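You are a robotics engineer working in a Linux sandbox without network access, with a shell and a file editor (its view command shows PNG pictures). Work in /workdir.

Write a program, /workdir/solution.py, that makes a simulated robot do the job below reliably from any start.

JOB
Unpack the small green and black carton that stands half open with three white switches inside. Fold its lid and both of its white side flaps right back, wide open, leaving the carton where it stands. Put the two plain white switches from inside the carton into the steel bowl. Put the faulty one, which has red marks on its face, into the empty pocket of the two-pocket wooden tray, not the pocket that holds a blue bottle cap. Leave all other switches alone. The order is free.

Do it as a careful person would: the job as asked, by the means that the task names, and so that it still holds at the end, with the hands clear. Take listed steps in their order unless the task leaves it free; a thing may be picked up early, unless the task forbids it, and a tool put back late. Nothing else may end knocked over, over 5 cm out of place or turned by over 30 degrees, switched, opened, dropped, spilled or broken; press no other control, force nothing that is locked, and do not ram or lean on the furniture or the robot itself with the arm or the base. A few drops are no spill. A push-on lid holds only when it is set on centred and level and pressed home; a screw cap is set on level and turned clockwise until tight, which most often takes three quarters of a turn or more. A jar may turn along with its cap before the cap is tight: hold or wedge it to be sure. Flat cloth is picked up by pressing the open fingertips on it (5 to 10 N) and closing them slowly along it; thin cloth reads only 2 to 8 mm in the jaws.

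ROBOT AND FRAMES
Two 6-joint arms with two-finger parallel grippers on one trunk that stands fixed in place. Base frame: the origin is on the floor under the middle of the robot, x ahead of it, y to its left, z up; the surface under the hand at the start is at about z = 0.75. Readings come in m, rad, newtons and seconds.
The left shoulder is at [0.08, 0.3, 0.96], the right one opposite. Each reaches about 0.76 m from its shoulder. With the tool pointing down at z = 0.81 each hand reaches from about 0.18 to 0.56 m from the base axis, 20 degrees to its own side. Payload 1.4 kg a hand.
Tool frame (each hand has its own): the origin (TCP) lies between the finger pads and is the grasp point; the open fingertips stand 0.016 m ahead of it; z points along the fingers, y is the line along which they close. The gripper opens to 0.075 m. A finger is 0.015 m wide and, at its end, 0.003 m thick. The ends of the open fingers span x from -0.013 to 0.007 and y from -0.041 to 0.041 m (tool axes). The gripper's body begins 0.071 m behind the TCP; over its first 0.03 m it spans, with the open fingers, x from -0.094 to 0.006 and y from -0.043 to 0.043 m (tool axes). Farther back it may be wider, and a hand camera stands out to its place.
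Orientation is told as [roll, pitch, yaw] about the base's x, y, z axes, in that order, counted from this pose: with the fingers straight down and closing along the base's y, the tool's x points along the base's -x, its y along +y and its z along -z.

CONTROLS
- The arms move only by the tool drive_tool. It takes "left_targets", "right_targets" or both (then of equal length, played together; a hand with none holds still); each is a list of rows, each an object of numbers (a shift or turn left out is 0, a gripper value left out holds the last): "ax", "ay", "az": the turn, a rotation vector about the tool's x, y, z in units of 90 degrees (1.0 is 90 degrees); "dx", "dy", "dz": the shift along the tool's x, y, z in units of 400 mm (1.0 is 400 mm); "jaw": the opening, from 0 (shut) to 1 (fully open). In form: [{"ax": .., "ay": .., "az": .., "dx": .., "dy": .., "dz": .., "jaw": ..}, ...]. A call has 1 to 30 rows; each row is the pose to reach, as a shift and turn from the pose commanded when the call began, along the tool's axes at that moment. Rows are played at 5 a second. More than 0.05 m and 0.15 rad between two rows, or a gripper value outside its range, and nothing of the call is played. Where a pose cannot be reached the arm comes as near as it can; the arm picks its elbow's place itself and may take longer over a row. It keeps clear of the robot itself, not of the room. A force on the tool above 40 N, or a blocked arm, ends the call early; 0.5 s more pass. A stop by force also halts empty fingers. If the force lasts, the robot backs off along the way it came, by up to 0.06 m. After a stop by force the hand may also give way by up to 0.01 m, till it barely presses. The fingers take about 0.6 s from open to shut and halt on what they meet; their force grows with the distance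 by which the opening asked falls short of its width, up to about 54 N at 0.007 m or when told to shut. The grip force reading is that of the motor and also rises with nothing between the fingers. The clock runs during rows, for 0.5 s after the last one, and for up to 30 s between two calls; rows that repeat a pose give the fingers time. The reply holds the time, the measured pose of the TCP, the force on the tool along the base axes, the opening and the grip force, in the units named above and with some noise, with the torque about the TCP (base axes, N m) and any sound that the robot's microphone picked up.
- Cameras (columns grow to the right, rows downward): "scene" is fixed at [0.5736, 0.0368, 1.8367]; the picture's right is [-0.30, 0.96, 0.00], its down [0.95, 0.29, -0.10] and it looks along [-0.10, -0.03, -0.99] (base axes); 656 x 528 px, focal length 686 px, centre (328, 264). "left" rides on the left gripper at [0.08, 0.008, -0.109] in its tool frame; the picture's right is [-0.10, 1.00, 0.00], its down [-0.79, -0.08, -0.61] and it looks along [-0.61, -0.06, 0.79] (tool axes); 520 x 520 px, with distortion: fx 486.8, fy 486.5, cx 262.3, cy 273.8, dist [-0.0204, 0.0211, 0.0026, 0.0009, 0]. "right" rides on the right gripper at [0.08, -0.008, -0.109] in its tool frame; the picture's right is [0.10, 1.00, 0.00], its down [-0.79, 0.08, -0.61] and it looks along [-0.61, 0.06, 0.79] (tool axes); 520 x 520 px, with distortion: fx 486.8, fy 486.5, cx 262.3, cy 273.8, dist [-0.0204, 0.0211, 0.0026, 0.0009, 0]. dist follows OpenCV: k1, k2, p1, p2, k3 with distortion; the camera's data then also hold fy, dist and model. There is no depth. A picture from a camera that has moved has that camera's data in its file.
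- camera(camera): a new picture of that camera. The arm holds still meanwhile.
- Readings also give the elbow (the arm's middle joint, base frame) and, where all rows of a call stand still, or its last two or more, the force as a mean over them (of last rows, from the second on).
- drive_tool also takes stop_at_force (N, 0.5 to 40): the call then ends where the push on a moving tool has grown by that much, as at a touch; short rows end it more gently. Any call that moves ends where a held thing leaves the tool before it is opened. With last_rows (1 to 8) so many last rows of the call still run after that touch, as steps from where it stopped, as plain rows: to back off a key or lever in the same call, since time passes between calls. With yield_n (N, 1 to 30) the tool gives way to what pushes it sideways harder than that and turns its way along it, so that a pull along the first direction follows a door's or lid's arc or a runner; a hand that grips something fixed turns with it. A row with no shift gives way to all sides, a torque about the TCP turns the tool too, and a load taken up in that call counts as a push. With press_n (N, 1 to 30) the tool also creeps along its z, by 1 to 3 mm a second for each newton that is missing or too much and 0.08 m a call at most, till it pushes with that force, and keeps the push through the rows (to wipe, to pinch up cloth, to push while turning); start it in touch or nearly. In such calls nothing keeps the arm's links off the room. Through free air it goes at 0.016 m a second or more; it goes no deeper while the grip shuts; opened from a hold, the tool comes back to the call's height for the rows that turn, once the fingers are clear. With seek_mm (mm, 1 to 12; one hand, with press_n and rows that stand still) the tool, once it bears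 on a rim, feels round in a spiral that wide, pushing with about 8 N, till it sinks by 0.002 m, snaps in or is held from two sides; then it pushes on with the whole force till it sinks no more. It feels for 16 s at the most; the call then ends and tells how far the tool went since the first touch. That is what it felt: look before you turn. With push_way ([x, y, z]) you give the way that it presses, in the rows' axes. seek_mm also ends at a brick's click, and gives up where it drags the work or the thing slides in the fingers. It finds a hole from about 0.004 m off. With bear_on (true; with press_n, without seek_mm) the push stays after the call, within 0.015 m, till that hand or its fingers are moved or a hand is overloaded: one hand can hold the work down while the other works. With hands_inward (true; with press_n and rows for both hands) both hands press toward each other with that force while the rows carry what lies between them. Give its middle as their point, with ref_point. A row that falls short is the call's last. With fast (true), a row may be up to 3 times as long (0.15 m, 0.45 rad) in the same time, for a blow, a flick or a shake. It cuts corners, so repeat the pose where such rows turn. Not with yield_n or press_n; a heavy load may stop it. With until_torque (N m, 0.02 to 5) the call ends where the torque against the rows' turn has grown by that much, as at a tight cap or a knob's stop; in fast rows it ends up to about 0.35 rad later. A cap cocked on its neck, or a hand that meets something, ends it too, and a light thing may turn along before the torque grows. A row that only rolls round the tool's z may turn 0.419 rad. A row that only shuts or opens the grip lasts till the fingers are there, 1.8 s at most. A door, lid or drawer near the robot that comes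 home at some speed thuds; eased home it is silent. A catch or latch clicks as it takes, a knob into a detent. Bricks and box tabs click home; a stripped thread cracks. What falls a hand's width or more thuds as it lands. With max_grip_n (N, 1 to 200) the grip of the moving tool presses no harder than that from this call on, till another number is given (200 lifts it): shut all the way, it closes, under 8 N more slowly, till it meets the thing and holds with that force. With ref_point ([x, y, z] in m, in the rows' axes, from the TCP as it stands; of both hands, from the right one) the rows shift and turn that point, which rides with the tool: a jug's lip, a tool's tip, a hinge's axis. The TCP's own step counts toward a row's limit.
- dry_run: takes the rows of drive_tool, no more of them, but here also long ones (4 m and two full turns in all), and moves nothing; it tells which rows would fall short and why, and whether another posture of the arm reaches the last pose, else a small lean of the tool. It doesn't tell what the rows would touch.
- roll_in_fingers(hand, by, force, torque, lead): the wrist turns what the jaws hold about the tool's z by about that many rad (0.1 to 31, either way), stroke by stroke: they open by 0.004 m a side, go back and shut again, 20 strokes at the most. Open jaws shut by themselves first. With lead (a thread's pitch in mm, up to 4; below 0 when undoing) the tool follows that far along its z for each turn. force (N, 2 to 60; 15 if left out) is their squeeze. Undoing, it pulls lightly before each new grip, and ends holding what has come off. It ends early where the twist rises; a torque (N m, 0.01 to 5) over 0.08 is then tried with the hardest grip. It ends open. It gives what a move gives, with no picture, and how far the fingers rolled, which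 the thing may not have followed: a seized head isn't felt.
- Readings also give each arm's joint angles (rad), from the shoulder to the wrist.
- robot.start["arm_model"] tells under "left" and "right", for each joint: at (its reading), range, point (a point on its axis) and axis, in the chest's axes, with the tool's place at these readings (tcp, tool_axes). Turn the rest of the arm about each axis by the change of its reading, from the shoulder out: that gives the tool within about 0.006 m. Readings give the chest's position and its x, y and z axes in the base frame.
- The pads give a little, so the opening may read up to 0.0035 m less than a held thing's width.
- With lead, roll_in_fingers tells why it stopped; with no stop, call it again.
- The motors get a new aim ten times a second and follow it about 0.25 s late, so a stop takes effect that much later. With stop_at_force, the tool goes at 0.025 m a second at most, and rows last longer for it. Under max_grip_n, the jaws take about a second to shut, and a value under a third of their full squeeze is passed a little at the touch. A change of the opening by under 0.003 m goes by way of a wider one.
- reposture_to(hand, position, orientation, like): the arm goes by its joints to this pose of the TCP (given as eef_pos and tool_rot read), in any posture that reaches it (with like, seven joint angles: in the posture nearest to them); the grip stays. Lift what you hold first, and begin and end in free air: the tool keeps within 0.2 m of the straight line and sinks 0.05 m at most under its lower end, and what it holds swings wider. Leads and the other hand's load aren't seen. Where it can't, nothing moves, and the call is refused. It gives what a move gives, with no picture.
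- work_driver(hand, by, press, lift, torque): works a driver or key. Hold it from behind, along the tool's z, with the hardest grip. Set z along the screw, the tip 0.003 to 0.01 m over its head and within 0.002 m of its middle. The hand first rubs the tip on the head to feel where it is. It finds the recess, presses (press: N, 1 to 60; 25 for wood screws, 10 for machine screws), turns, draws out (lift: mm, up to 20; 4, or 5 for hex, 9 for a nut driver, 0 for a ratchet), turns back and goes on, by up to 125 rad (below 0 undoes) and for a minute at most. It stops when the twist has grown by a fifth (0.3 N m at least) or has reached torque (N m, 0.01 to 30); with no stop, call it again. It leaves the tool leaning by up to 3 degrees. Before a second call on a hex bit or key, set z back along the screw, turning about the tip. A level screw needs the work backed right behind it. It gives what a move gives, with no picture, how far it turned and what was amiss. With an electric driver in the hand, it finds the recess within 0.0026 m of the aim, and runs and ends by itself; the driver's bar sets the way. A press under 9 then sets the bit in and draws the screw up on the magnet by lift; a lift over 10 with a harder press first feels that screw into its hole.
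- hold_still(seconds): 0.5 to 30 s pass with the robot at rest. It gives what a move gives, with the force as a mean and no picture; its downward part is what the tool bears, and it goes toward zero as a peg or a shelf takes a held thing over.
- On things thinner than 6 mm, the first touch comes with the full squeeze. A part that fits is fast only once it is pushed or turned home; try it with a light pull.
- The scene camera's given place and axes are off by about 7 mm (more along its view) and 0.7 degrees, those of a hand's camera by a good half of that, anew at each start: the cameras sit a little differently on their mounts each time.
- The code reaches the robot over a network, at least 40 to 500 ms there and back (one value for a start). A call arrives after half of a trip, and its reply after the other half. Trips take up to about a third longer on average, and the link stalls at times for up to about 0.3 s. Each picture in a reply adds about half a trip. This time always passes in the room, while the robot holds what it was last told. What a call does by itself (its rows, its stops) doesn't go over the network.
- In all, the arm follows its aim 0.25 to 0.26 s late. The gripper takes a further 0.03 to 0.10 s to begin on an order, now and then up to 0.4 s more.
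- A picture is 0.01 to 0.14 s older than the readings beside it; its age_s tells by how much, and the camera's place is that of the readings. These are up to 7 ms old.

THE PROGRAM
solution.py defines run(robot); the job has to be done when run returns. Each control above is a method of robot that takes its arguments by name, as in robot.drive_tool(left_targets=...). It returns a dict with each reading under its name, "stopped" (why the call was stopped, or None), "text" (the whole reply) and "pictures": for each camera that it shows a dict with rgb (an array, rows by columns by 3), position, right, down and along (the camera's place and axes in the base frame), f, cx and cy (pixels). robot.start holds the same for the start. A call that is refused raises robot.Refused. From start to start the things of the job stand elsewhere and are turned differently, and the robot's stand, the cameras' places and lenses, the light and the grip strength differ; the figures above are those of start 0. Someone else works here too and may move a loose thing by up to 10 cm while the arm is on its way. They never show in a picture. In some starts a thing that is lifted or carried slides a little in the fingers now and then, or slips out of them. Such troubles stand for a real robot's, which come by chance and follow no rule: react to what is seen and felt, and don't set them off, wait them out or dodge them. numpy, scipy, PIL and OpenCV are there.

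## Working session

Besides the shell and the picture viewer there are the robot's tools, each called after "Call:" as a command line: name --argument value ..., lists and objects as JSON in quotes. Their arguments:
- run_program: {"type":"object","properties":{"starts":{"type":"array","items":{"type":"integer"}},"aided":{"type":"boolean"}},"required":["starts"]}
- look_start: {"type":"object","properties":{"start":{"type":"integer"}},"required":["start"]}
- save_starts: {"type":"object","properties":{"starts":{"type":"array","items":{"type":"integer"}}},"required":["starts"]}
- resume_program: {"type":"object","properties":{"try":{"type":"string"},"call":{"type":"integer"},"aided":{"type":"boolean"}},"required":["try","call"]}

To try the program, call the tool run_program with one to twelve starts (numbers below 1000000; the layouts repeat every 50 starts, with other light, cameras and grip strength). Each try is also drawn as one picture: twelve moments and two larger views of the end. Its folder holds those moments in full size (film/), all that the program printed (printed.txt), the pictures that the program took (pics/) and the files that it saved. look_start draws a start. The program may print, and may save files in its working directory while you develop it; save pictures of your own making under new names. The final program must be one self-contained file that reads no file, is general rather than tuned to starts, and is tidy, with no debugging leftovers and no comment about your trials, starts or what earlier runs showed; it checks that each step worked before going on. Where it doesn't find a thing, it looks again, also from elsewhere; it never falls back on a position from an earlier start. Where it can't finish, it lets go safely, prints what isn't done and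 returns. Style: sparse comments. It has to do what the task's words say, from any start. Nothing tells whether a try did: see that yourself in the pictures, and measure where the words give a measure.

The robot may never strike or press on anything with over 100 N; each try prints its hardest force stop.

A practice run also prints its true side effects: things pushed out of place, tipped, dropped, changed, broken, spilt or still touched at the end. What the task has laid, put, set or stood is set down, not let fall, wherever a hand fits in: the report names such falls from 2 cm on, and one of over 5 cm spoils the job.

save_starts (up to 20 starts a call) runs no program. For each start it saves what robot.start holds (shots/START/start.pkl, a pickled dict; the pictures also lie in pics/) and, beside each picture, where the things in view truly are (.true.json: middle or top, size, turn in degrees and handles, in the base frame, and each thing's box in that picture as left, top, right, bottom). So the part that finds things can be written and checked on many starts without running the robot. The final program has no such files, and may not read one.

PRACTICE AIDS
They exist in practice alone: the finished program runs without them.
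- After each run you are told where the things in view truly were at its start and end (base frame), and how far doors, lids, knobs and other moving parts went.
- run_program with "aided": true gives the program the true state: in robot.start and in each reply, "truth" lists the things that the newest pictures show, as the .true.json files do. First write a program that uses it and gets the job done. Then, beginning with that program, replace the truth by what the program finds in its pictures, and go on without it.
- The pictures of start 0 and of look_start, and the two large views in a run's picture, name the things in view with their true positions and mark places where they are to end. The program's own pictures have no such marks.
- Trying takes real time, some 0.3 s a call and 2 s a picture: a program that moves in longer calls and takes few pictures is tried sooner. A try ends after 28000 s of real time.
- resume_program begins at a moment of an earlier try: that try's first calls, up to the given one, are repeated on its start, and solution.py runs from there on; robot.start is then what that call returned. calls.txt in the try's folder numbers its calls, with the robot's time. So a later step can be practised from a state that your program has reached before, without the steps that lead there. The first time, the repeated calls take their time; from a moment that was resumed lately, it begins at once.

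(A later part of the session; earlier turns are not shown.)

```bash
cd /workdir; ls; ls dev; wc -l src/*.py
```

```text
__pycache__
dev
holds
pics
runs
shots
solution.py
src
start0
view
__pycache__
build.sh
bundle.py
clean_021.py
clean_036.py
collect.py
dbg.py
ed.py
events.py
final.sh
kin.py
lib.py
marg.py
mont.py
moves.py
replay.py
slides.py
slides2.py
src_v1
src_v10
src_v2
src_v3
src_v4
src_v5
src_v6
src_v7
src_v8
src_v9
strays.py
summ.py
t1.py
t10.py
t11.py
t12.py
t13.py
t14.py
t15.py
t16.py
t17.py
t18.py
t19.py
t2.py
t20.py
t20_all.txt
t21.py
t22.py
t23.py
t24.py
t25.py
t26.py
t27.py
t28.py
t29.py
t3.py
t30.py
t31.py
t32.py
t33.py
t34.py
t35.py
t36.py
t37.py
t38.py
t39.py
t4.py
t40.py
t5.py
t6.py
t7.py
t7b.py
t8.py
t9.py
tail.py
tail_blind.py
tail_collect.py
tail_drop.py
tail_fric.py
tail_off.py
vis.py
viz.py
   72 src/a_head.py
  175 src/b_models.py
  339 src/c_view.py
  162 src/d_arm.py
  267 src/e_plan.py
  556 src/f_job.py
 1571 total
```

```bash
cd /workdir; cat runs/039_start558/notes.txt; cat runs/039_start558/printed.txt
```

```text
[7 t17] track carton [(0.77, 0.84, [631.8, -13.9], -0.3)]
[7 t17] track tray [(0.86, 0.87, [590.7, -273.7], -0.3)]
[7 t17] track bowl [(0.61, 1.0, [786.0, 214.3], 0.0)]
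[7 t17] cups [[0.511 0.218 0.9  ]]
[9 t28] align left carton sc 0.92 n 436 |z| 0.9 moved [-0.0, -0.0] ang [-0.3, 85.6, 64.2, 64.4] true 
[9 t28] align left carton sc 0.92 n 436 |z| 0.2 moved [-0.0, 0.0] ang [-0.3, 85.5, 64.2, 64.1] true 
[11 t36] align left carton sc 0.83 n 266 |z| 2.1 moved [-0.8, -0.8] ang [0.4, 86.9, 65.4, 64.1] true 
[12 t43] pushed left 4 tilt 69 elbow 98 miss [0.5, -0.6, -0.5] err [-0.2, -0.3, 0.1, 0.4, 0.2, 0.4] [7.0, 8.3, -0.3, 0.7, 0.2, -4.5]
[15 t50] align left carton sc 0.94 n 462 |z| 1.9 moved [0.3, 0.2] ang [-0.1, 85.6, 172.9, 64.0] true 
[15 t50] align left carton sc 0.94 n 462 |z| 0.3 moved [-0.1, 0.1] ang [-0.2, 85.7, 172.6, 64.1] true 
[17 t57] track carton [(0.76, 0.85, [632.4, -14.2], -0.2)]
[17 t57] track tray [(0.86, 0.87, [590.7, -273.7], -0.3)]
[17 t57] track bowl [(0.7, 1.0, [786.3, 214.2], 0.0)]
[17 t57] cups [[0.511 0.218 0.9  ]]
[19 t64] align right carton sc 0.94 n 447 |z| 2.2 moved [0.1, 0.0] ang [-0.4, 85.7, 172.5, 63.9] true 
[19 t64] align right carton sc 0.94 n 447 |z| 0.3 moved [0.0, 0.0] ang [-0.4, 85.6, 172.5, 63.9] true 
[21 t71] align right carton sc 0.84 n 230 |z| 1.8 moved [0.0, 0.9] ang [-0.5, 86.2, 172.5, 65.2] true 
[23 t80] pushed right 5 tilt 69 elbow 97 miss [0.1, 0.1, 0.4] err [-0.5, -0.1, -0.2, -3.0, 2.0, -1.3] [-9.0, 2.2, -0.3, 1.6, 1.4, -1.4]
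[26 t86] align right carton sc 0.96 n 473 |z| 1.0 moved [-0.2, -0.5] ang [-0.3, 85.9, 172.1, 174.7] true 
[26 t86] align right carton sc 0.96 n 473 |z| 0.1 moved [-0.0, -0.0] ang [-0.3, 85.8, 172.0, 174.8] true 
[28 t93] track carton [(0.76, 0.82, [632.1, -13.8], -0.3)]
[28 t93] track tray [(0.86, 0.87, [590.7, -273.7], -0.3)]
[28 t93] track bowl [(0.7, 1.0, [786.2, 214.3], 0.0)]
[28 t93] cups [[0.511 0.218 0.9  ]]
[30 t100] align left carton sc 0.96 n 446 |z| 0.7 moved [-0.0, 0.4] ang [-0.2, 85.7, 172.7, 174.6] true 
[30 t100] align left carton sc 0.96 n 446 |z| 0.1 moved [-0.0, -0.0] ang [-0.2, 85.7, 172.8, 174.6] true 
[32 t107] align left carton sc 0.95 n 129 |z| 1.0 moved [-0.7, 0.1] ang [0.1, 86.2, 172.8, 174.6] true 
[34 t116] pushed left 3 tilt 65 elbow 32 miss [-0.6, 0.2, -2.0] err [-0.1, -0.3, -0.1, 0.7, 0.2, 0.2] [7.3, 7.1, -0.3, 0.8, 0.1, -4.2]
[37 t124] align left carton sc 0.88 n 413 |z| 1.4 moved [0.2, -0.6] ang [-0.2, 168.6, 173.0, 174.7] true 
[37 t124] align left carton sc 0.88 n 413 |z| 0.2 moved [0.0, -0.1] ang [-0.2, 168.5, 173.1, 174.6] true 
[39 t131] track carton [(0.66, 0.78, [631.5, -13.8], -0.4)]
[39 t131] track tray [(0.86, 0.87, [590.7, -273.7], -0.3)]
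[39 t131] track bowl [(0.67, 1.0, [786.3, 214.1], 0.0)]
[39 t131] cups [[0.511 0.218 0.9  ]]
[39 t131] switches [(1.0, 1.0, [632.9, 36.5, 760.5], [-0.3, 0.0]), (1.0, 1.0, [632.4, -13.7, 760.5], [-0.4, 0.0]), (1.0, 1.0, [632.2, -63.8, 760.5], [-0.4, 0.0])] []
[39 t131] red [-0.004  0.098 -0.004]
[41 t139] align right carton sc 0.90 n 405 |z| 0.9 moved [0.7, 0.0] ang [-0.4, 168.0, 172.9, 174.3] true 
[41 t139] close 0.8 0.73 moved [-0.6, -0.6, 0.0] 0.4 [0.0, 0.0] red 0.182
[43 t145] align right carton sc 0.91 n 166 |z| 0.8 moved [-0.2, 0.3] ang [-0.3, 167.7, 172.2, 174.3] true 
[43 t145] close 0.74 0.33 moved [-0.4, 0.8, 0.0] -0.3 [0.0, 0.0] red 0
[45 t149] align right carton sc 0.82 n 205 |z| 0.8 moved [0.3, 0.3] ang [-0.5, 167.3, 171.5, 174.3] true 
[45 t149] close 0.0 0.0 moved [-24.3, -14.6, 0.0] 0.0 [0.0, 0.0] red 0
[47 t152] align right carton sc 0.87 n 171 |z| 0.3 moved [-0.2, 0.0] ang [-0.5, 167.3, 171.3, 174.3] true 
[47 t152] close 0.01 0.23 moved [-31.8, -14.8, 0.0] -0.1 [0.0, 0.0] red 0
[49 t157] at switch right cost 5.4 gap 7.4 tilt 44 elbow 32 miss [-0.0, 0.5, -0.8] F [1.4, -0.3, 2.1] w 0.044 
[53 t168] held ([-1.2, -0.8, -0.4], [-3.4, -0.5, 0.3])
[53 t168] align right tray sc 0.96 n 265 |z| 1.5 moved [1.0, -1.5] ang [-0.3] true 
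[55 t174] held ([-0.7, 0.1, -0.2], [0.2, 0.1, -0.2])
[55 t174] align right tray sc 0.89 n 202 |z| 0.6 moved [0.1, -0.2] ang [-0.1] true 
[57 t178] held ([-0.2, -0.1, 0.2], [-0.2, 0.0, -0.0])
[57 t178] align right tray sc 0.76 n 304 |z| 0.6 moved [0.5, -0.3] ang [0.0] true 
[59 t182] align right tray sc 0.74 n 218 |z| 1.0 moved [0.3, 0.5] ang [-0.2] true 
[59 t182] at place right cost 0.9 gap 8.0 tilt 34 elbow 47 miss [1.9, -0.9, -0.3] F [-6.7, 0.1, 1.2] w 0.0258 ([-1.1, 9.9, 0.1], [0.2, 0.4], 'fall', 3.3)
[63 t192] align right tray sc 0.86 n 441 |z| 1.0 moved [-0.1, 1.4] ang [-0.1] true 
[63 t192] close 0.87 0.85 moved [2.8, 0.9, 2.1] 0.0 [0.5, 0.5] red 0.25
[65 t198] track carton [(0.74, 0.78, [631.7, -14.0], -0.4)]
[65 t198] track tray [(0.87, 0.87, [590.7, -273.7], -0.3)]
[65 t198] track bowl [(0.67, 1.0, [786.2, 214.3], 0.0)]
[65 t198] cups [[0.511 0.218 0.9  ]]
[65 t198] switches [(1.0, 1.0, [633.0, 36.5, 760.5], [-0.0, 0.0]), (1.0, 1.0, [632.1, -64.0, 760.5], [178.8, 0.0])] []
[65 t198] red [-0.006 -0.001]
[67 t209] align left carton sc 0.89 n 364 |z| 1.5 moved [0.1, 0.4] ang [-0.2, 168.1, 173.1, 174.3] true 
[67 t209] close 0.91 0.76 moved [-1.1, 0.0, 0.0] -0.6 [0.0, 0.0] red 0.002
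[69 t215] align left carton sc 0.92 n 195 |z| 1.3 moved [0.4, -1.0] ang [0.0, 167.7, 172.5, 174.3] true 
[69 t215] close 0.96 0.17 moved [-0.7, -0.4, 0.0] -0.3 [0.0, 0.0] red 0
[71 t219] align left carton sc 0.93 n 193 |z| 0.5 moved [0.0, -0.3] ang [0.1, 167.5, 172.3, 174.3] true 
[71 t219] close 0.0 0.0 moved [-28.0, -11.4, 0.0] 0.0 [0.0, 0.0] red 0
[73 t222] align left carton sc 0.85 n 140 |z| 0.4 moved [-0.3, 0.0] ang [0.2, 167.3, 171.9, 174.3] true 
[73 t222] close 0.01 0.15 moved [-37.3, -11.3, 0.0] 0.0 [0.0, 0.0] red 0
[74 t226] at switch left cost 2.8 gap 7.0 tilt 47 elbow 34 miss [0.2, -0.7, -1.1] F [-7.0, 3.9, 0.8] w 0.0441 
[78 t235] held kept
[78 t235] align left bowl sc 0.93 n 42 |z| 2.0 moved [-0.4, 1.6] ang [0.0] true 
[80 t242] held ([5.3, -0.5, -1.3], [-5.1, 2.9, 1.6])
[80 t242] align left bowl sc 0.94 n 42 |z| 1.9 moved [0.3, 0.8] ang [0.0] true 
[82 t246] held kept
[82 t246] align left bowl sc 0.89 n 97 |z| 3.0 moved [-3.1, -0.8] ang [0.0] true 
[84 t252] at place left cost 4.1 gap 7.4 tilt 59 elbow 31 miss [0.8, 0.2, -2.8] F [-0.1, -1.3, 0.6] w 0.0253 ([-3.0, -9.3, 3.8], [-7.9, 19.1], 'fall', 11.7)
[88 t263] align left bowl sc 0.91 n 61 |z| 1.7 moved [-1.0, 1.6] ang [0.0] true 
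[88 t263] close 0.75 1.0 moved [6.9, -14.4, 0.6] -4.9 [-0.8, -0.5] red 0.009
[90 t270] track carton [(0.74, 0.78, [631.6, -13.9], -0.4)]
[90 t270] track tray [(0.87, 0.87, [590.7, -273.7], -0.3)]
[90 t270] track bowl [(0.91, 1.0, [784.2, 216.0], 0.0)]
[90 t270] cups [[0.511 0.218 0.9  ]]
[90 t270] switches [(0.99, 1.0, [632.2, -63.9, 760.5], [-0.4, 0.0]), (0.23, 1.0, [648.0, -79.3, 760.5], [90.4, 0.0])] []
[90 t270] red [-0.002]
[92 t279] align left carton sc 0.90 n 301 |z| 1.9 moved [0.4, -0.2] ang [-0.5, 168.2, 171.9, 174.3] true 
[92 t279] close 0.71 0.74 moved [-0.2, 0.8, 0.3] -0.5 [2.5, -0.2] red -0.005
[94 t285] align left carton sc 0.84 n 196 |z| 1.4 moved [0.3, 0.3] ang [-0.0, 167.9, 171.9, 174.4] true 
[94 t285] close 0.0 0.0 moved [-19.1, -9.2, 0.0] 0.0 [2.5, -0.2] red 0
[96 t289] align left carton sc 0.85 n 219 |z| 1.7 moved [1.2, -0.7] ang [-0.1, 167.4, 171.9, 174.2] true 
[96 t289] close 0.0 0.0 moved [-28.2, -6.0, 0.0] 0.0 [2.5, -0.2] red 0
[98 t292] align left carton sc 0.77 n 115 |z| 0.4 moved [-0.1, 0.1] ang [-0.1, 167.7, 171.9, 174.2] true 
[98 t292] close 0.01 0.26 moved [-39.6, -2.1, 0.0] 0.3 [2.5, -0.2] red 0
[100 t298] at switch left cost 11.0 gap 6.5 tilt 51 elbow 26 miss [0.3, 1.0, 0.4] F [-1.6, 1.8, 1.3] w 0.0439 
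[104 t308] held kept
[104 t308] align left bowl sc 0.91 n 46 |z| 1.0 moved [-0.8, 0.8] ang [0.0] true 
[106 t316] held kept
[106 t316] align left bowl sc 0.89 n 41 |z| 0.9 moved [-0.1, 0.0] ang [0.0] true 
[108 t323] held kept
[108 t323] align left bowl sc 0.81 n 117 |z| 2.6 moved [-1.1, -1.4] ang [0.0] true 
[110 t328] at place left cost 9.1 gap 6.9 tilt 62 elbow 29 miss [-2.4, -2.5, -6.0] F [-8.4, 1.9, 2.2] w 0.0256 ([-6.0, -10.9, -4.9], [-8.7, -24.9], 'fall', 16.0)
[110 t328] >>> Looking again: something is in the way at the bowl
[112 t338] >>> Looking again: the left arm was stopped: stopped in row 25 (left hand): the held thing left the tool; the commanded pose is now the measured one
[114 t341] track carton [(0.79, 0.78, [631.6, -13.9], -0.4)]
[114 t341] track tray [(0.86, 0.87, [590.7, -273.7], -0.3)]
[114 t341] track bowl [(0.87, 1.0, [777.5, 212.6], 0.0)]
[114 t341] cups [[0.511 0.218 0.9  ]]
[114 t341] switches [(0.33, 0.95, [590.6, 63.3, 760.5], [0.4, 0.0]), (0.31, 1.0, [607.8, 21.5, 760.5], [0.1, 0.0]), (0.26, 1.0, [647.6, -30.4, 760.5], [90.0, 0.0]), (0.24, 1.0, [648.0, -4.4, 760.5], [86.4, 0.0]), (0.16, 0.97, [649.5, -81.4, 760.5], [60.6, 0.0])] []
[116 t346] switches [(0.64, 0.81, [398.8, 390.3, 762.0], [166.0, 80.0]), (0.43, 0.8, [730.1, 219.7, 761.5], [90.2, 180.0]), (0.33, 1.0, [743.4, 183.7, 762.0], [136.2, 80.0]), (0.59, 0.47, [822.8, 246.1, 762.0], [120.9, -80.0]), (0.42, 0.63, [764.0, 272.4, 762.0], [14.1, -80.0])] []
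[116 t346] red [0.03]
[118 t372] close 0.76 1.0 moved [-7.2, 1.9, 3.5] 0.8 [3.4, 78.7] red None
[120 t379] close 0.88 0.47 moved [1.8, -3.9, 0.0] -5.0 [3.4, 78.7] red 0
[120 t379] >>> Looking again: the switch has moved
[122 t384] track carton [(0.79, 0.78, [631.6, -13.9], -0.4)]
[122 t384] track tray [(0.86, 0.87, [590.7, -273.7], -0.3)]
[122 t384] track bowl [(0.91, 1.0, [777.4, 212.9], 0.0)]
[122 t384] cups [[0.511 0.218 0.9  ]]
[122 t384] switches [(0.3, 1.0, [607.6, 21.5, 760.5], [0.3, 0.0]), (0.31, 0.95, [590.5, 63.5, 760.5], [0.1, 0.0]), (0.24, 1.0, [648.7, -30.4, 760.5], [89.0, 0.0]), (0.21, 1.0, [649.8, -3.6, 760.5], [88.7, 0.0]), (0.14, 1.0, [650.2, -58.8, 760.5], [73.7, 0.0])] []
[123 t384] switches [(0.56, 0.85, [399.5, 390.3, 762.0], [164.8, 80.0]), (0.38, 0.8, [730.2, 219.1, 761.5], [90.2, 180.0]), (0.4, 0.67, [763.9, 272.8, 762.0], [15.3, -80.0]), (0.7, 0.37, [793.1, 269.4, 762.0], [163.3, -80.0]), (0.46, 0.5, [822.0, 247.4, 762.0], [120.7, -80.0])] []
[123 t384] red [0.03]
[125 t407] close 0.73 1.0 moved [-8.0, 1.7, 3.5] 2.4 [0.9, 79.5] red None
[127 t413] close 0.92 0.63 moved [5.4, -4.3, 0.0] -1.8 [0.9, 79.5] red 0
[129 t416] close 0.63 1.0 moved [-0.6, -8.5, 0.0] -3.4 [0.9, 79.5] red 0
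[131 t419] close 0.6 1.0 moved [5.9, -14.4, 0.0] -5.1 [0.9, 79.5] red 0
[132 t422] at switch left cost 10.8 gap 8.5 tilt 46 elbow 118 miss [-0.1, -0.0, 0.4] F [-2.4, -0.2, 2.3] w 0.075 
[136 t434] held kept
[136 t434] align left bowl sc 1.00 n 48 |z| 1.8 moved [-0.6, -0.0] ang [0.0] true 
[138 t441] held kept
[138 t441] align left bowl sc 0.88 n 50 |z| 0.9 moved [0.8, -0.2] ang [0.0] true 
[140 t446] held kept
[140 t446] align left bowl sc 0.95 n 88 |z| 1.4 moved [-0.0, 1.2] ang [0.0] true 
[142 t452] at place left cost 21.7 gap 4.5 tilt 56 elbow 33 miss [0.6, -0.3, -1.4] F [-8.4, 1.5, 1.8] w 0.0573 ([5.2, -10.2, 1.1], [-20.2, 0.6], 'fall', 21.6)
[146 t463] align left bowl sc 0.96 n 60 |z| 2.8 moved [-1.5, 0.4] ang [0.0] true 
[146 t463] close 0.63 0.85 moved [-1.6, 3.3, 0.3] 18.0 [-2.3, 1.0] red 0.0
[148 t469] track carton [(0.78, 0.78, [631.6, -13.9], -0.4)]
[148 t469] track tray [(0.86, 0.87, [590.7, -273.7], -0.3)]
[148 t469] track bowl [(0.91, 1.0, [777.2, 212.9], 0.0)]
[148 t469] cups [[0.511 0.218 0.9  ]]
[150 t475] align left carton sc 0.87 n 408 |z| 1.8 moved [0.4, 0.5] ang [-0.5, 168.9, 172.9, 174.8] true 
[150 t475] align left carton sc 0.87 n 408 |z| 0.6 moved [0.1, -0.0] ang [-0.5, 168.8, 173.0, 174.9] true 
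[152 t482] track carton [(0.73, 0.78, [631.3, -13.7], -0.5)]
[152 t482] track tray [(0.86, 0.87, [590.7, -273.7], -0.3)]
[152 t482] track bowl [(0.89, 1.0, [777.3, 212.9], 0.0)]
[152 t482] cups [[0.511 0.218 0.9  ]]
[154 t488] align right carton sc 0.86 n 420 |z| 1.2 moved [-0.0, -0.0] ang [-0.5, 168.5, 172.3, 174.9] true 
[154 t488] align right carton sc 0.85 n 419 |z| 0.2 moved [-0.0, 0.0] ang [-0.5, 168.5, 172.1, 174.9] true 
[156 t495] track carton [(0.68, 0.78, [631.6, -13.8], -0.4)]
[156 t495] track tray [(0.86, 0.87, [590.7, -273.7], -0.4)]
[156 t495] track bowl [(0.89, 1.0, [777.2, 212.9], 0.0)]
[156 t495] cups [[0.511 0.218 0.9  ]]
[158 t501] align right carton sc 0.86 n 424 |z| 0.3 moved [-0.1, 0.1] ang [-0.6, 168.5, 172.2, 175.0] true 
[158 t501] align right carton sc 0.86 n 424 |z| 0.1 moved [-0.0, 0.0] ang [-0.6, 168.5, 172.2, 175.0] true 
[159 t507] >>> Done.
[159 t507] >>> cpu 118
Looking again: something is in the way at the bowl
Looking again: the left arm was stopped: stopped in row 25 (left hand): the held thing left the tool; the commanded pose is now the measured one
Looking again: the switch has moved
Done.
cpu 118
```

```bash
cd /workdir; sed -n 1,300p src/f_job.py
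```

```text
# ---------------------------------------------------------------- the job

DRIFT = np.r_[rad([0.1, 0.15, 0.15, 0.2, 0.2, 0.25]), 0.0007, 0.0007, 0.0005, 0.0001, 0.0001, 0.0001]
PLAY = {"carton": [0.0015, 0.0015, 0.012, 0.03, 0.03, 0.03], "tray": [0.002, 0.002, 0.015], "bowl": [0.002, 0.002, 0]}
WANTED = {"bowl": 2, "tray": 1}


def best_of(plans, what):
    plans = [plan for plan in plans if plan.safe]
    if not plans:
        raise Retry(f"no safe way to {what}")
    return min(plans, key=lambda plan: plan.cost)


class Job:
    def __init__(self, robot):
        self.robot = robot
        self.left, self.right = self.arms = Arm(robot, "left"), Arm(robot, "right")
        self.hand_for = {"bowl": self.left, "tray": self.right}
        self.things, self.scores, self.cups = {}, {}, []
        self.misses = dict.fromkeys(MODEL, 0)
        self.ground = lambda P: TABLE
        self.loose, self.done = [], {"bowl": [], "tray": []}
        self.attempts, self.mirages, self.verdicts = [], [], []
        self.opened, self.aligned = set(), set()
        self.holds, self.exits = {}, {}
        self.scene = self.first_scene = None
        self.tumbled, self.hitches = False, 0

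    def switches(self):
        return self.loose + self.done["bowl"] + self.done["tray"]

    def missing(self):
        return sum(n - len(self.done[target]) for target, n in WANTED.items())

    def nearest(self, P):
        return min(self.things, key=lambda name: apart(self.things[name], P) - 0.1 * (name == "carton"))

    def middle_of(self, target):
        if target == "table":
            return world(self.things["carton"], (-0.115, 0.05, 0))
        return world(self.things[target], (POCKET * (target == "tray"), 0, 0))

    def lies_in(self, s, target):
        return apart(s, self.middle_of(target)) < 0.045 and s[3] < TABLE + 0.05

    # ------------------------------------------------------------ moving

    def room(self, without=None):
        plates = [plate for s in self.switches() if s is not without for plate in switch_plates(s)]
        if "carton" in self.things:
            s = self.things["carton"]
            leaves = [f for leaf in LEAF_NAME if leaf is not without for f in leaf_faces(leaf, s[leaf])]
            plates += [(world(s, f), 0.001) for f in walls(0.0615, 0.099, 0.064) + leaves]
        if "tray" in self.things:
            plates += [(world(self.things["tray"], f), 0.004) for f in tray_walls(0.003)]
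        rounds = [(cup.x, CUP_WALL) for cup in self.cups]
        if "bowl" in self.things:
            rounds.append((self.things["bowl"], BOWL_WALL))
        return Room(plates, rounds, self.ground)

    def travel(self, arm, q):
        """Goes to q over the lowest level at which the way is clear."""
        room, hold = self.room(), self.holds.get(arm)
        ends = np.array([arm.goal, q])
        heights = arm.pose(ends)[0][:, 2]
        for level in np.arange(heights.min(), 1.1, 0.015):
            vias = [*arm.raised(ends, np.maximum(level - heights, 0)), q]
            p, R = arm.pose(arm.between([arm.goal, *vias], 0.012))
            gap = np.minimum(room.hand_clearance(p, R, arm.width), p[:, 2] - TABLE - 0.05)
            if hold:
                gap = np.minimum(gap, room.clearance(p, R, hold.balls))
            if gap.min() > min(0.018, gap[0], gap[-1]) - 0.002:
                break
        arm.follow(vias, 0.022 if hold else 0.035)

    def park(self, arm, aside=0.0):
        p = np.array([0.27 - aside, arm.side * (0.4 + aside), 1.0])
        q = arm.chain.angles(p, facing(arm.side * (0.35 + 4 * aside), 0.26))
        if np.abs(arm.goal - q).max() > 0.01:
            self.travel(arm, q)
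        if not arm.in_step:
            arm.resume()

    # ------------------------------------------------------------ looking

    def scene_view(self):
        view = View(self.robot.camera(camera="scene")["pictures"]["scene"])
        cube = grid([-1, 1], [-1, 1], [-1, 1]).T
        for arm in self.arms:
            p, R = arm.pose()
            joints = arm.chain.joints(arm.q + arm.error[:6]) + arm.error[6:9]
            for a, b in zip(joints, joints[1:]):
                view.mask(np.r_[a + 0.03 * cube, b + 0.03 * cube], 6)
            balls = body_balls(arm.width)
            view.mask(p + np.r_[finger_balls(arm.width), balls[balls[:, 0] < 0]][:, :3] @ R.T, 12)
            view.mask(p + balls[balls[:, 0] >= 0, :3] @ R.T, 12)
        return view

    def tool_view(self, arm, pic=None):
        """A picture of the hand camera, with the camera's pose in the tool's frame."""
        view = View(pic or self.robot.camera(camera=arm.name)["pictures"][arm.name])
        p, R = arm.reading
        view.pose = R.T @ (view.pose[0] - p), R.T @ view.pose[1]
        return view

    def find_mount(self, arm):
        """The outline of the fingers tells how the camera sits on the hand."""
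        def fitted(view):
            model = finger_model(arm.width)
            shift = Marks(view, model).best_shift(view, 30, 3)[1]
            x = -view.pose[1] @ np.r_[shift / view.pixels_per_metre(np.zeros(3)), 0]
            return Fit(view, lambda x: (model, (view.pose[0] + x, view.pose[1])), x, [0.004] * 3,
                       [12, 10, 8, 6, 4, 3, 3], prior=np.zeros(3), spacing=4)

        fits = [fitted(self.tool_view(arm, self.robot.start["pictures"][arm.name]))]
        arm.follow([arm.raised(arm.goal, 0.1)])
        if fits[0].score < 0.75:
            arm.follow([arm.angles(np.array([0.4, arm.side * 0.4, 1.08]), facing(arm.side * 0.26, 1.2))])
            fits.append(fitted(self.tool_view(arm)))
        best = max(fits, key=lambda fit: fit.score)
        if best.score > 0.5:
            arm.error[9:] = best.x

    def hand_view(self, arm):
        view = self.tool_view(arm)
        view.mount = view.pose
        view.pose = view.mount[0] + arm.error[9:], view.mount[1]
        if arm in self.holds:
            hold, (p, R) = self.holds[arm], arm.pose()
            if not blocked(p + [R @ hold.p], p + R @ view.pose[0], self.cover()).any():
                hold.measure(view)
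            view.mask(hold.balls[:, :3], 25)
        fingers, body = finger_balls(arm.width)[:, :3], grid([-0.094, 0.008], [-0.07, 0.07], [-0.06, -0.075]).T
        for part in (fingers[fingers[:, 1] >= 0], fingers[fingers[:, 1] <= 0], body):
            view.mask(part, 10)
        view.pose = arm.camera(view.mount, arm.error)
        return view

    def align(self, arm, view, name, anew=False):
        """Fits the arm's errors and a thing's place together to a picture of the hand camera."""
        error, doubt = arm.error.copy(), arm.doubt + np.diag(DRIFT ** 2)
        if anew:
            error[:9], doubt = 0, np.diag(ERROR_SIGMA ** 2)
        root, s, sigma = np.linalg.cholesky(doubt), self.things[name], np.array(PLAY[name])
        n, cover = 12 + len(s), self.cover(name)

        def build(z):
            return MODEL[name](s + sigma * z[12:]), arm.camera(view.mount, error + root @ z[:12])

        def centre(z):
            return view.project(world(s + sigma * z[12:], 0.05 * UP), arm.camera(view.mount, error + root @ z[:12]))

        def shifted(z, reach):
            merit, duv = Marks(view, *build(z), spacing=10, margin=30, cover=cover).best_shift(view, reach, 3)
            J = np.array([centre(z + 0.01 * d) - centre(z) for d in np.eye(n)]).T * 100
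            return merit, z + np.linalg.pinv(J) @ duv

        if not anew and len(Marks(view, *build(np.zeros(n)), cover=cover).uv) < 35:
            return
        seeds = np.r_[np.zeros((1, n)), rng.normal(size=(40 if anew else 6, n))]
        rough = sorted((shifted(z, 120 if anew else 30) for z in seeds), key=lambda r: -r[0])[:3 if anew else 2]
        loose = np.r_[np.ones(12), sigma > 0]
        fit = max((Fit(view, build, shifted(z, 15)[1], loose, [12, 9, 6, 4, 3, 2.5], np.zeros(n), cover=cover)
                   for _, z in rough), key=lambda f: f.score)
        self.note("align", arm, view, name, fit, s + sigma * fit.x[12:])
        # A miss is followed by a new search of the scene, so a poorer match will do after it.
        least = max(0.53 - 0.06 * self.misses[name], 0.35)
        if fit.score < least or fit.marks.hit.sum() < 17 or np.linalg.norm(fit.x) > 7:
            self.aligned.discard(arm)
            self.misses[name] += 1
            raise Retry(f"the {arm.name} hand doesn't see the {name} where it was")
        posterior = np.linalg.inv(fit.information + np.eye(len(fit.information)))[:12, :12]
        arm.error, arm.doubt = error + root @ fit.x[:12], root @ posterior @ root.T
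        self.shift(name, s + sigma * fit.x[12:])
        view.pose = arm.camera(view.mount, arm.error)
        self.aligned.add(arm)

    def shift(self, name, s):
        """Gives a thing its new place; the switches that were seen with it follow."""
        old = self.things.get(name, s)
        for switch in self.switches():
            if self.nearest(switch) == name:
                switch[:3] = *world(s, local(old, frame(switch)[0]))[:2], switch[2] + s[2] - old[2]
        self.things[name] = s

    def note(self, *what):
        pass

    def look_at(self, arm, P, distance):
        """Brings the hand camera over P, and makes sure of the arm's errors by the thing nearest to it."""
        self.park(self.left if arm is self.right else self.right)
        name = self.nearest(P) if "carton" in self.things else None
        if name and arm not in self.aligned and (name != "carton" or distance < 0.3):
            self.look_at(arm, world(self.things["carton"], 0.06 * UP), 0.3)
        lowest = TABLE + (0.12 if arm in self.aligned else 0.24)
        plan = plan_view(arm, self.room(), self.holds.get(arm), P, distance, lowest)
        self.travel(arm, best_of([plan], "take a look").q)
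        view = self.hand_view(arm)
        if name:
            self.align(arm, view, name, arm not in self.aligned)
        return view

    def views(self):
        """Pictures from ever more places: of the scene with the arms out of the way, then from the hands."""
        for aside in (0.0, 0.08):
            for arm in self.arms:
                self.park(arm, aside)
            self.scene = self.scene_view()
            yield self.scene
        for arm in self.arms:
            for x, y in ((0.58, 0.0), (0.45, 0.0), (0.45, 0.28), (0.62, 0.25)):
                with contextlib.suppress(Retry):
                    yield self.look_at(arm, np.array([x, arm.side * y, TABLE]), 0.36)

    def track(self, view, name):
        """Whether the thing is seen, at its last place or another."""
        fits, least = [], 0.3 if name == "carton" else 0.42
        if name in self.things:
            fits = search(view, MODEL[name], [self.things[name]], 0.008, SIGMA[name], cover=self.cover(name))
        if not fits or self.misses[name] or fits[0].score < 0.75 * self.scores[name]:
            others = [s for other, s in self.things.items() if other != name]
            found = [fit for fit in FINDER[name](view, self.things.get(name))
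                     if fit.score > least and all(apart(fit.x, s) > 0.1 for s in others)]
            fits = sorted(fits + found[:1], key=lambda fit: -fit.score)
        self.note("track", view, name, fits)
        if not fits or fits[0].score < least or fits[0].marks.share < 0.25:
            return False
        self.shift(name, fits[0].x)
        self.scores[name] = fits[0].score
        return True

    def survey(self):
        unseen = list(MODEL)
        for view in self.views():
            unseen = [name for name in unseen if not self.track(view, name)]
            if not unseen:
                break
        else:
            raise Retry("can't see the " + " or the ".join(unseen))
        self.cups = find_cups(self.scene, self.things, self.cups)
        self.note("cups", [np.r_[c.x[:2], c.score] for c in self.cups])
        self.ground = find_ground(self.scene, self.things)

    def cover(self, but=None):
        return [f for name, s in self.things.items() if name != but for f in MODEL[name](s)[1]]

    def spot_switches(self, view, places, reach, trust):
        """Lists the loose switches at the places, or on a leaf before them. A doubtful match counts by trust(pose)."""
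        def merit(fit):
            match = fit.score * fit.marks.share
            if any(apart(fit.x, s) < 0.02 for s in self.done["bowl"] + self.done["tray"]):
                return 0
            if face_up(fit.x) and match > 0.8:
                return match
            return match * trust(fit.x) * all(apart(fit.x, s) > 0.015 for s in self.mirages)

        c, eye, places = self.things["carton"], view.pose[0], np.array(places)
        leaves = [world(c, leaf_faces(leaf, c[leaf])[0]) for leaf in LEAF_NAME]
        places += blocked(places, eye, leaves)[:, None] * (eye - places)
        fits = find_switches(view, places, c[2] + rad(np.arange(0, 180, 15)), reach, self.tumbled, self.cover())
        self.note("switches", view, sorted(fits, key=merit, reverse=True))
        self.loose = [fit.x for fit in sorted(fits, key=merit, reverse=True) if merit(fit) > 0.4][:self.missing()]

    def locate_switches(self):
        """Looks in the usual places, then wherever the scene has changed, then from elsewhere."""
        def changed(s):
            p, R = switch_frame(s)
            return min(sample(change, view.project(p + span(-R[:, 0], R[:, 0], 7) * 0.02)).mean() / 0.15, 1)

        self.first_scene, self.tumbled = self.first_scene or self.scene, False
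        floor = grid([-0.025, 0, 0.025], np.linspace(-0.075, 0.075, 7), [0.002]).T
        usual = [*world(self.things["carton"], floor), self.middle_of("table")]
        self.spot_switches(self.scene, usual, 0.014, lambda s: 0)
        if len(self.loose) == self.missing():
            return self.scene
        self.tumbled = True
        for view in self.views():
            if view is self.scene:
                change = change_map(view, self.first_scene)
                places = [view.at_height(uv, TABLE) for uv in 12 * np.argwhere(change[::12, ::12].T > 0.1)]
                places = usual + list(filter(in_workspace, places))
                self.spot_switches(view, places, 0.014, lambda s: max(changed(s), 0.6 * face_up(s)))
            else:
                places = [(*xy, TABLE) for xy in around(view.at_height(view.c, TABLE), 0.18, 0.06)]
                self.spot_switches(view, places, 0.03, lambda s: 0.75)
            if self.loose:
                return view
        raise Retry("can't see a switch")

    def recognise(self, arm, s, tumbled):
        """Takes a close look and corrects a switch's pose, unless it is hidden from there; None if it is gone."""
        centre = switch_frame(s)[0]
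        view = self.look_at(arm, centre, 0.24)
        if Marks(view, switch_model(s), cover=self.cover()).share < 0.4:
            return view
        ground = centre - POSES[0][0] * UP
        for freely in [True] if tumbled else [False, True]:
            fits = find_switches(view, [ground], s[2] + rad([-15, 0, 15]), 0.015, freely, self.cover())
            fits = [fit for fit in fits if fit.score > 0.45 and apart(fit.x, s) < 0.025]
```

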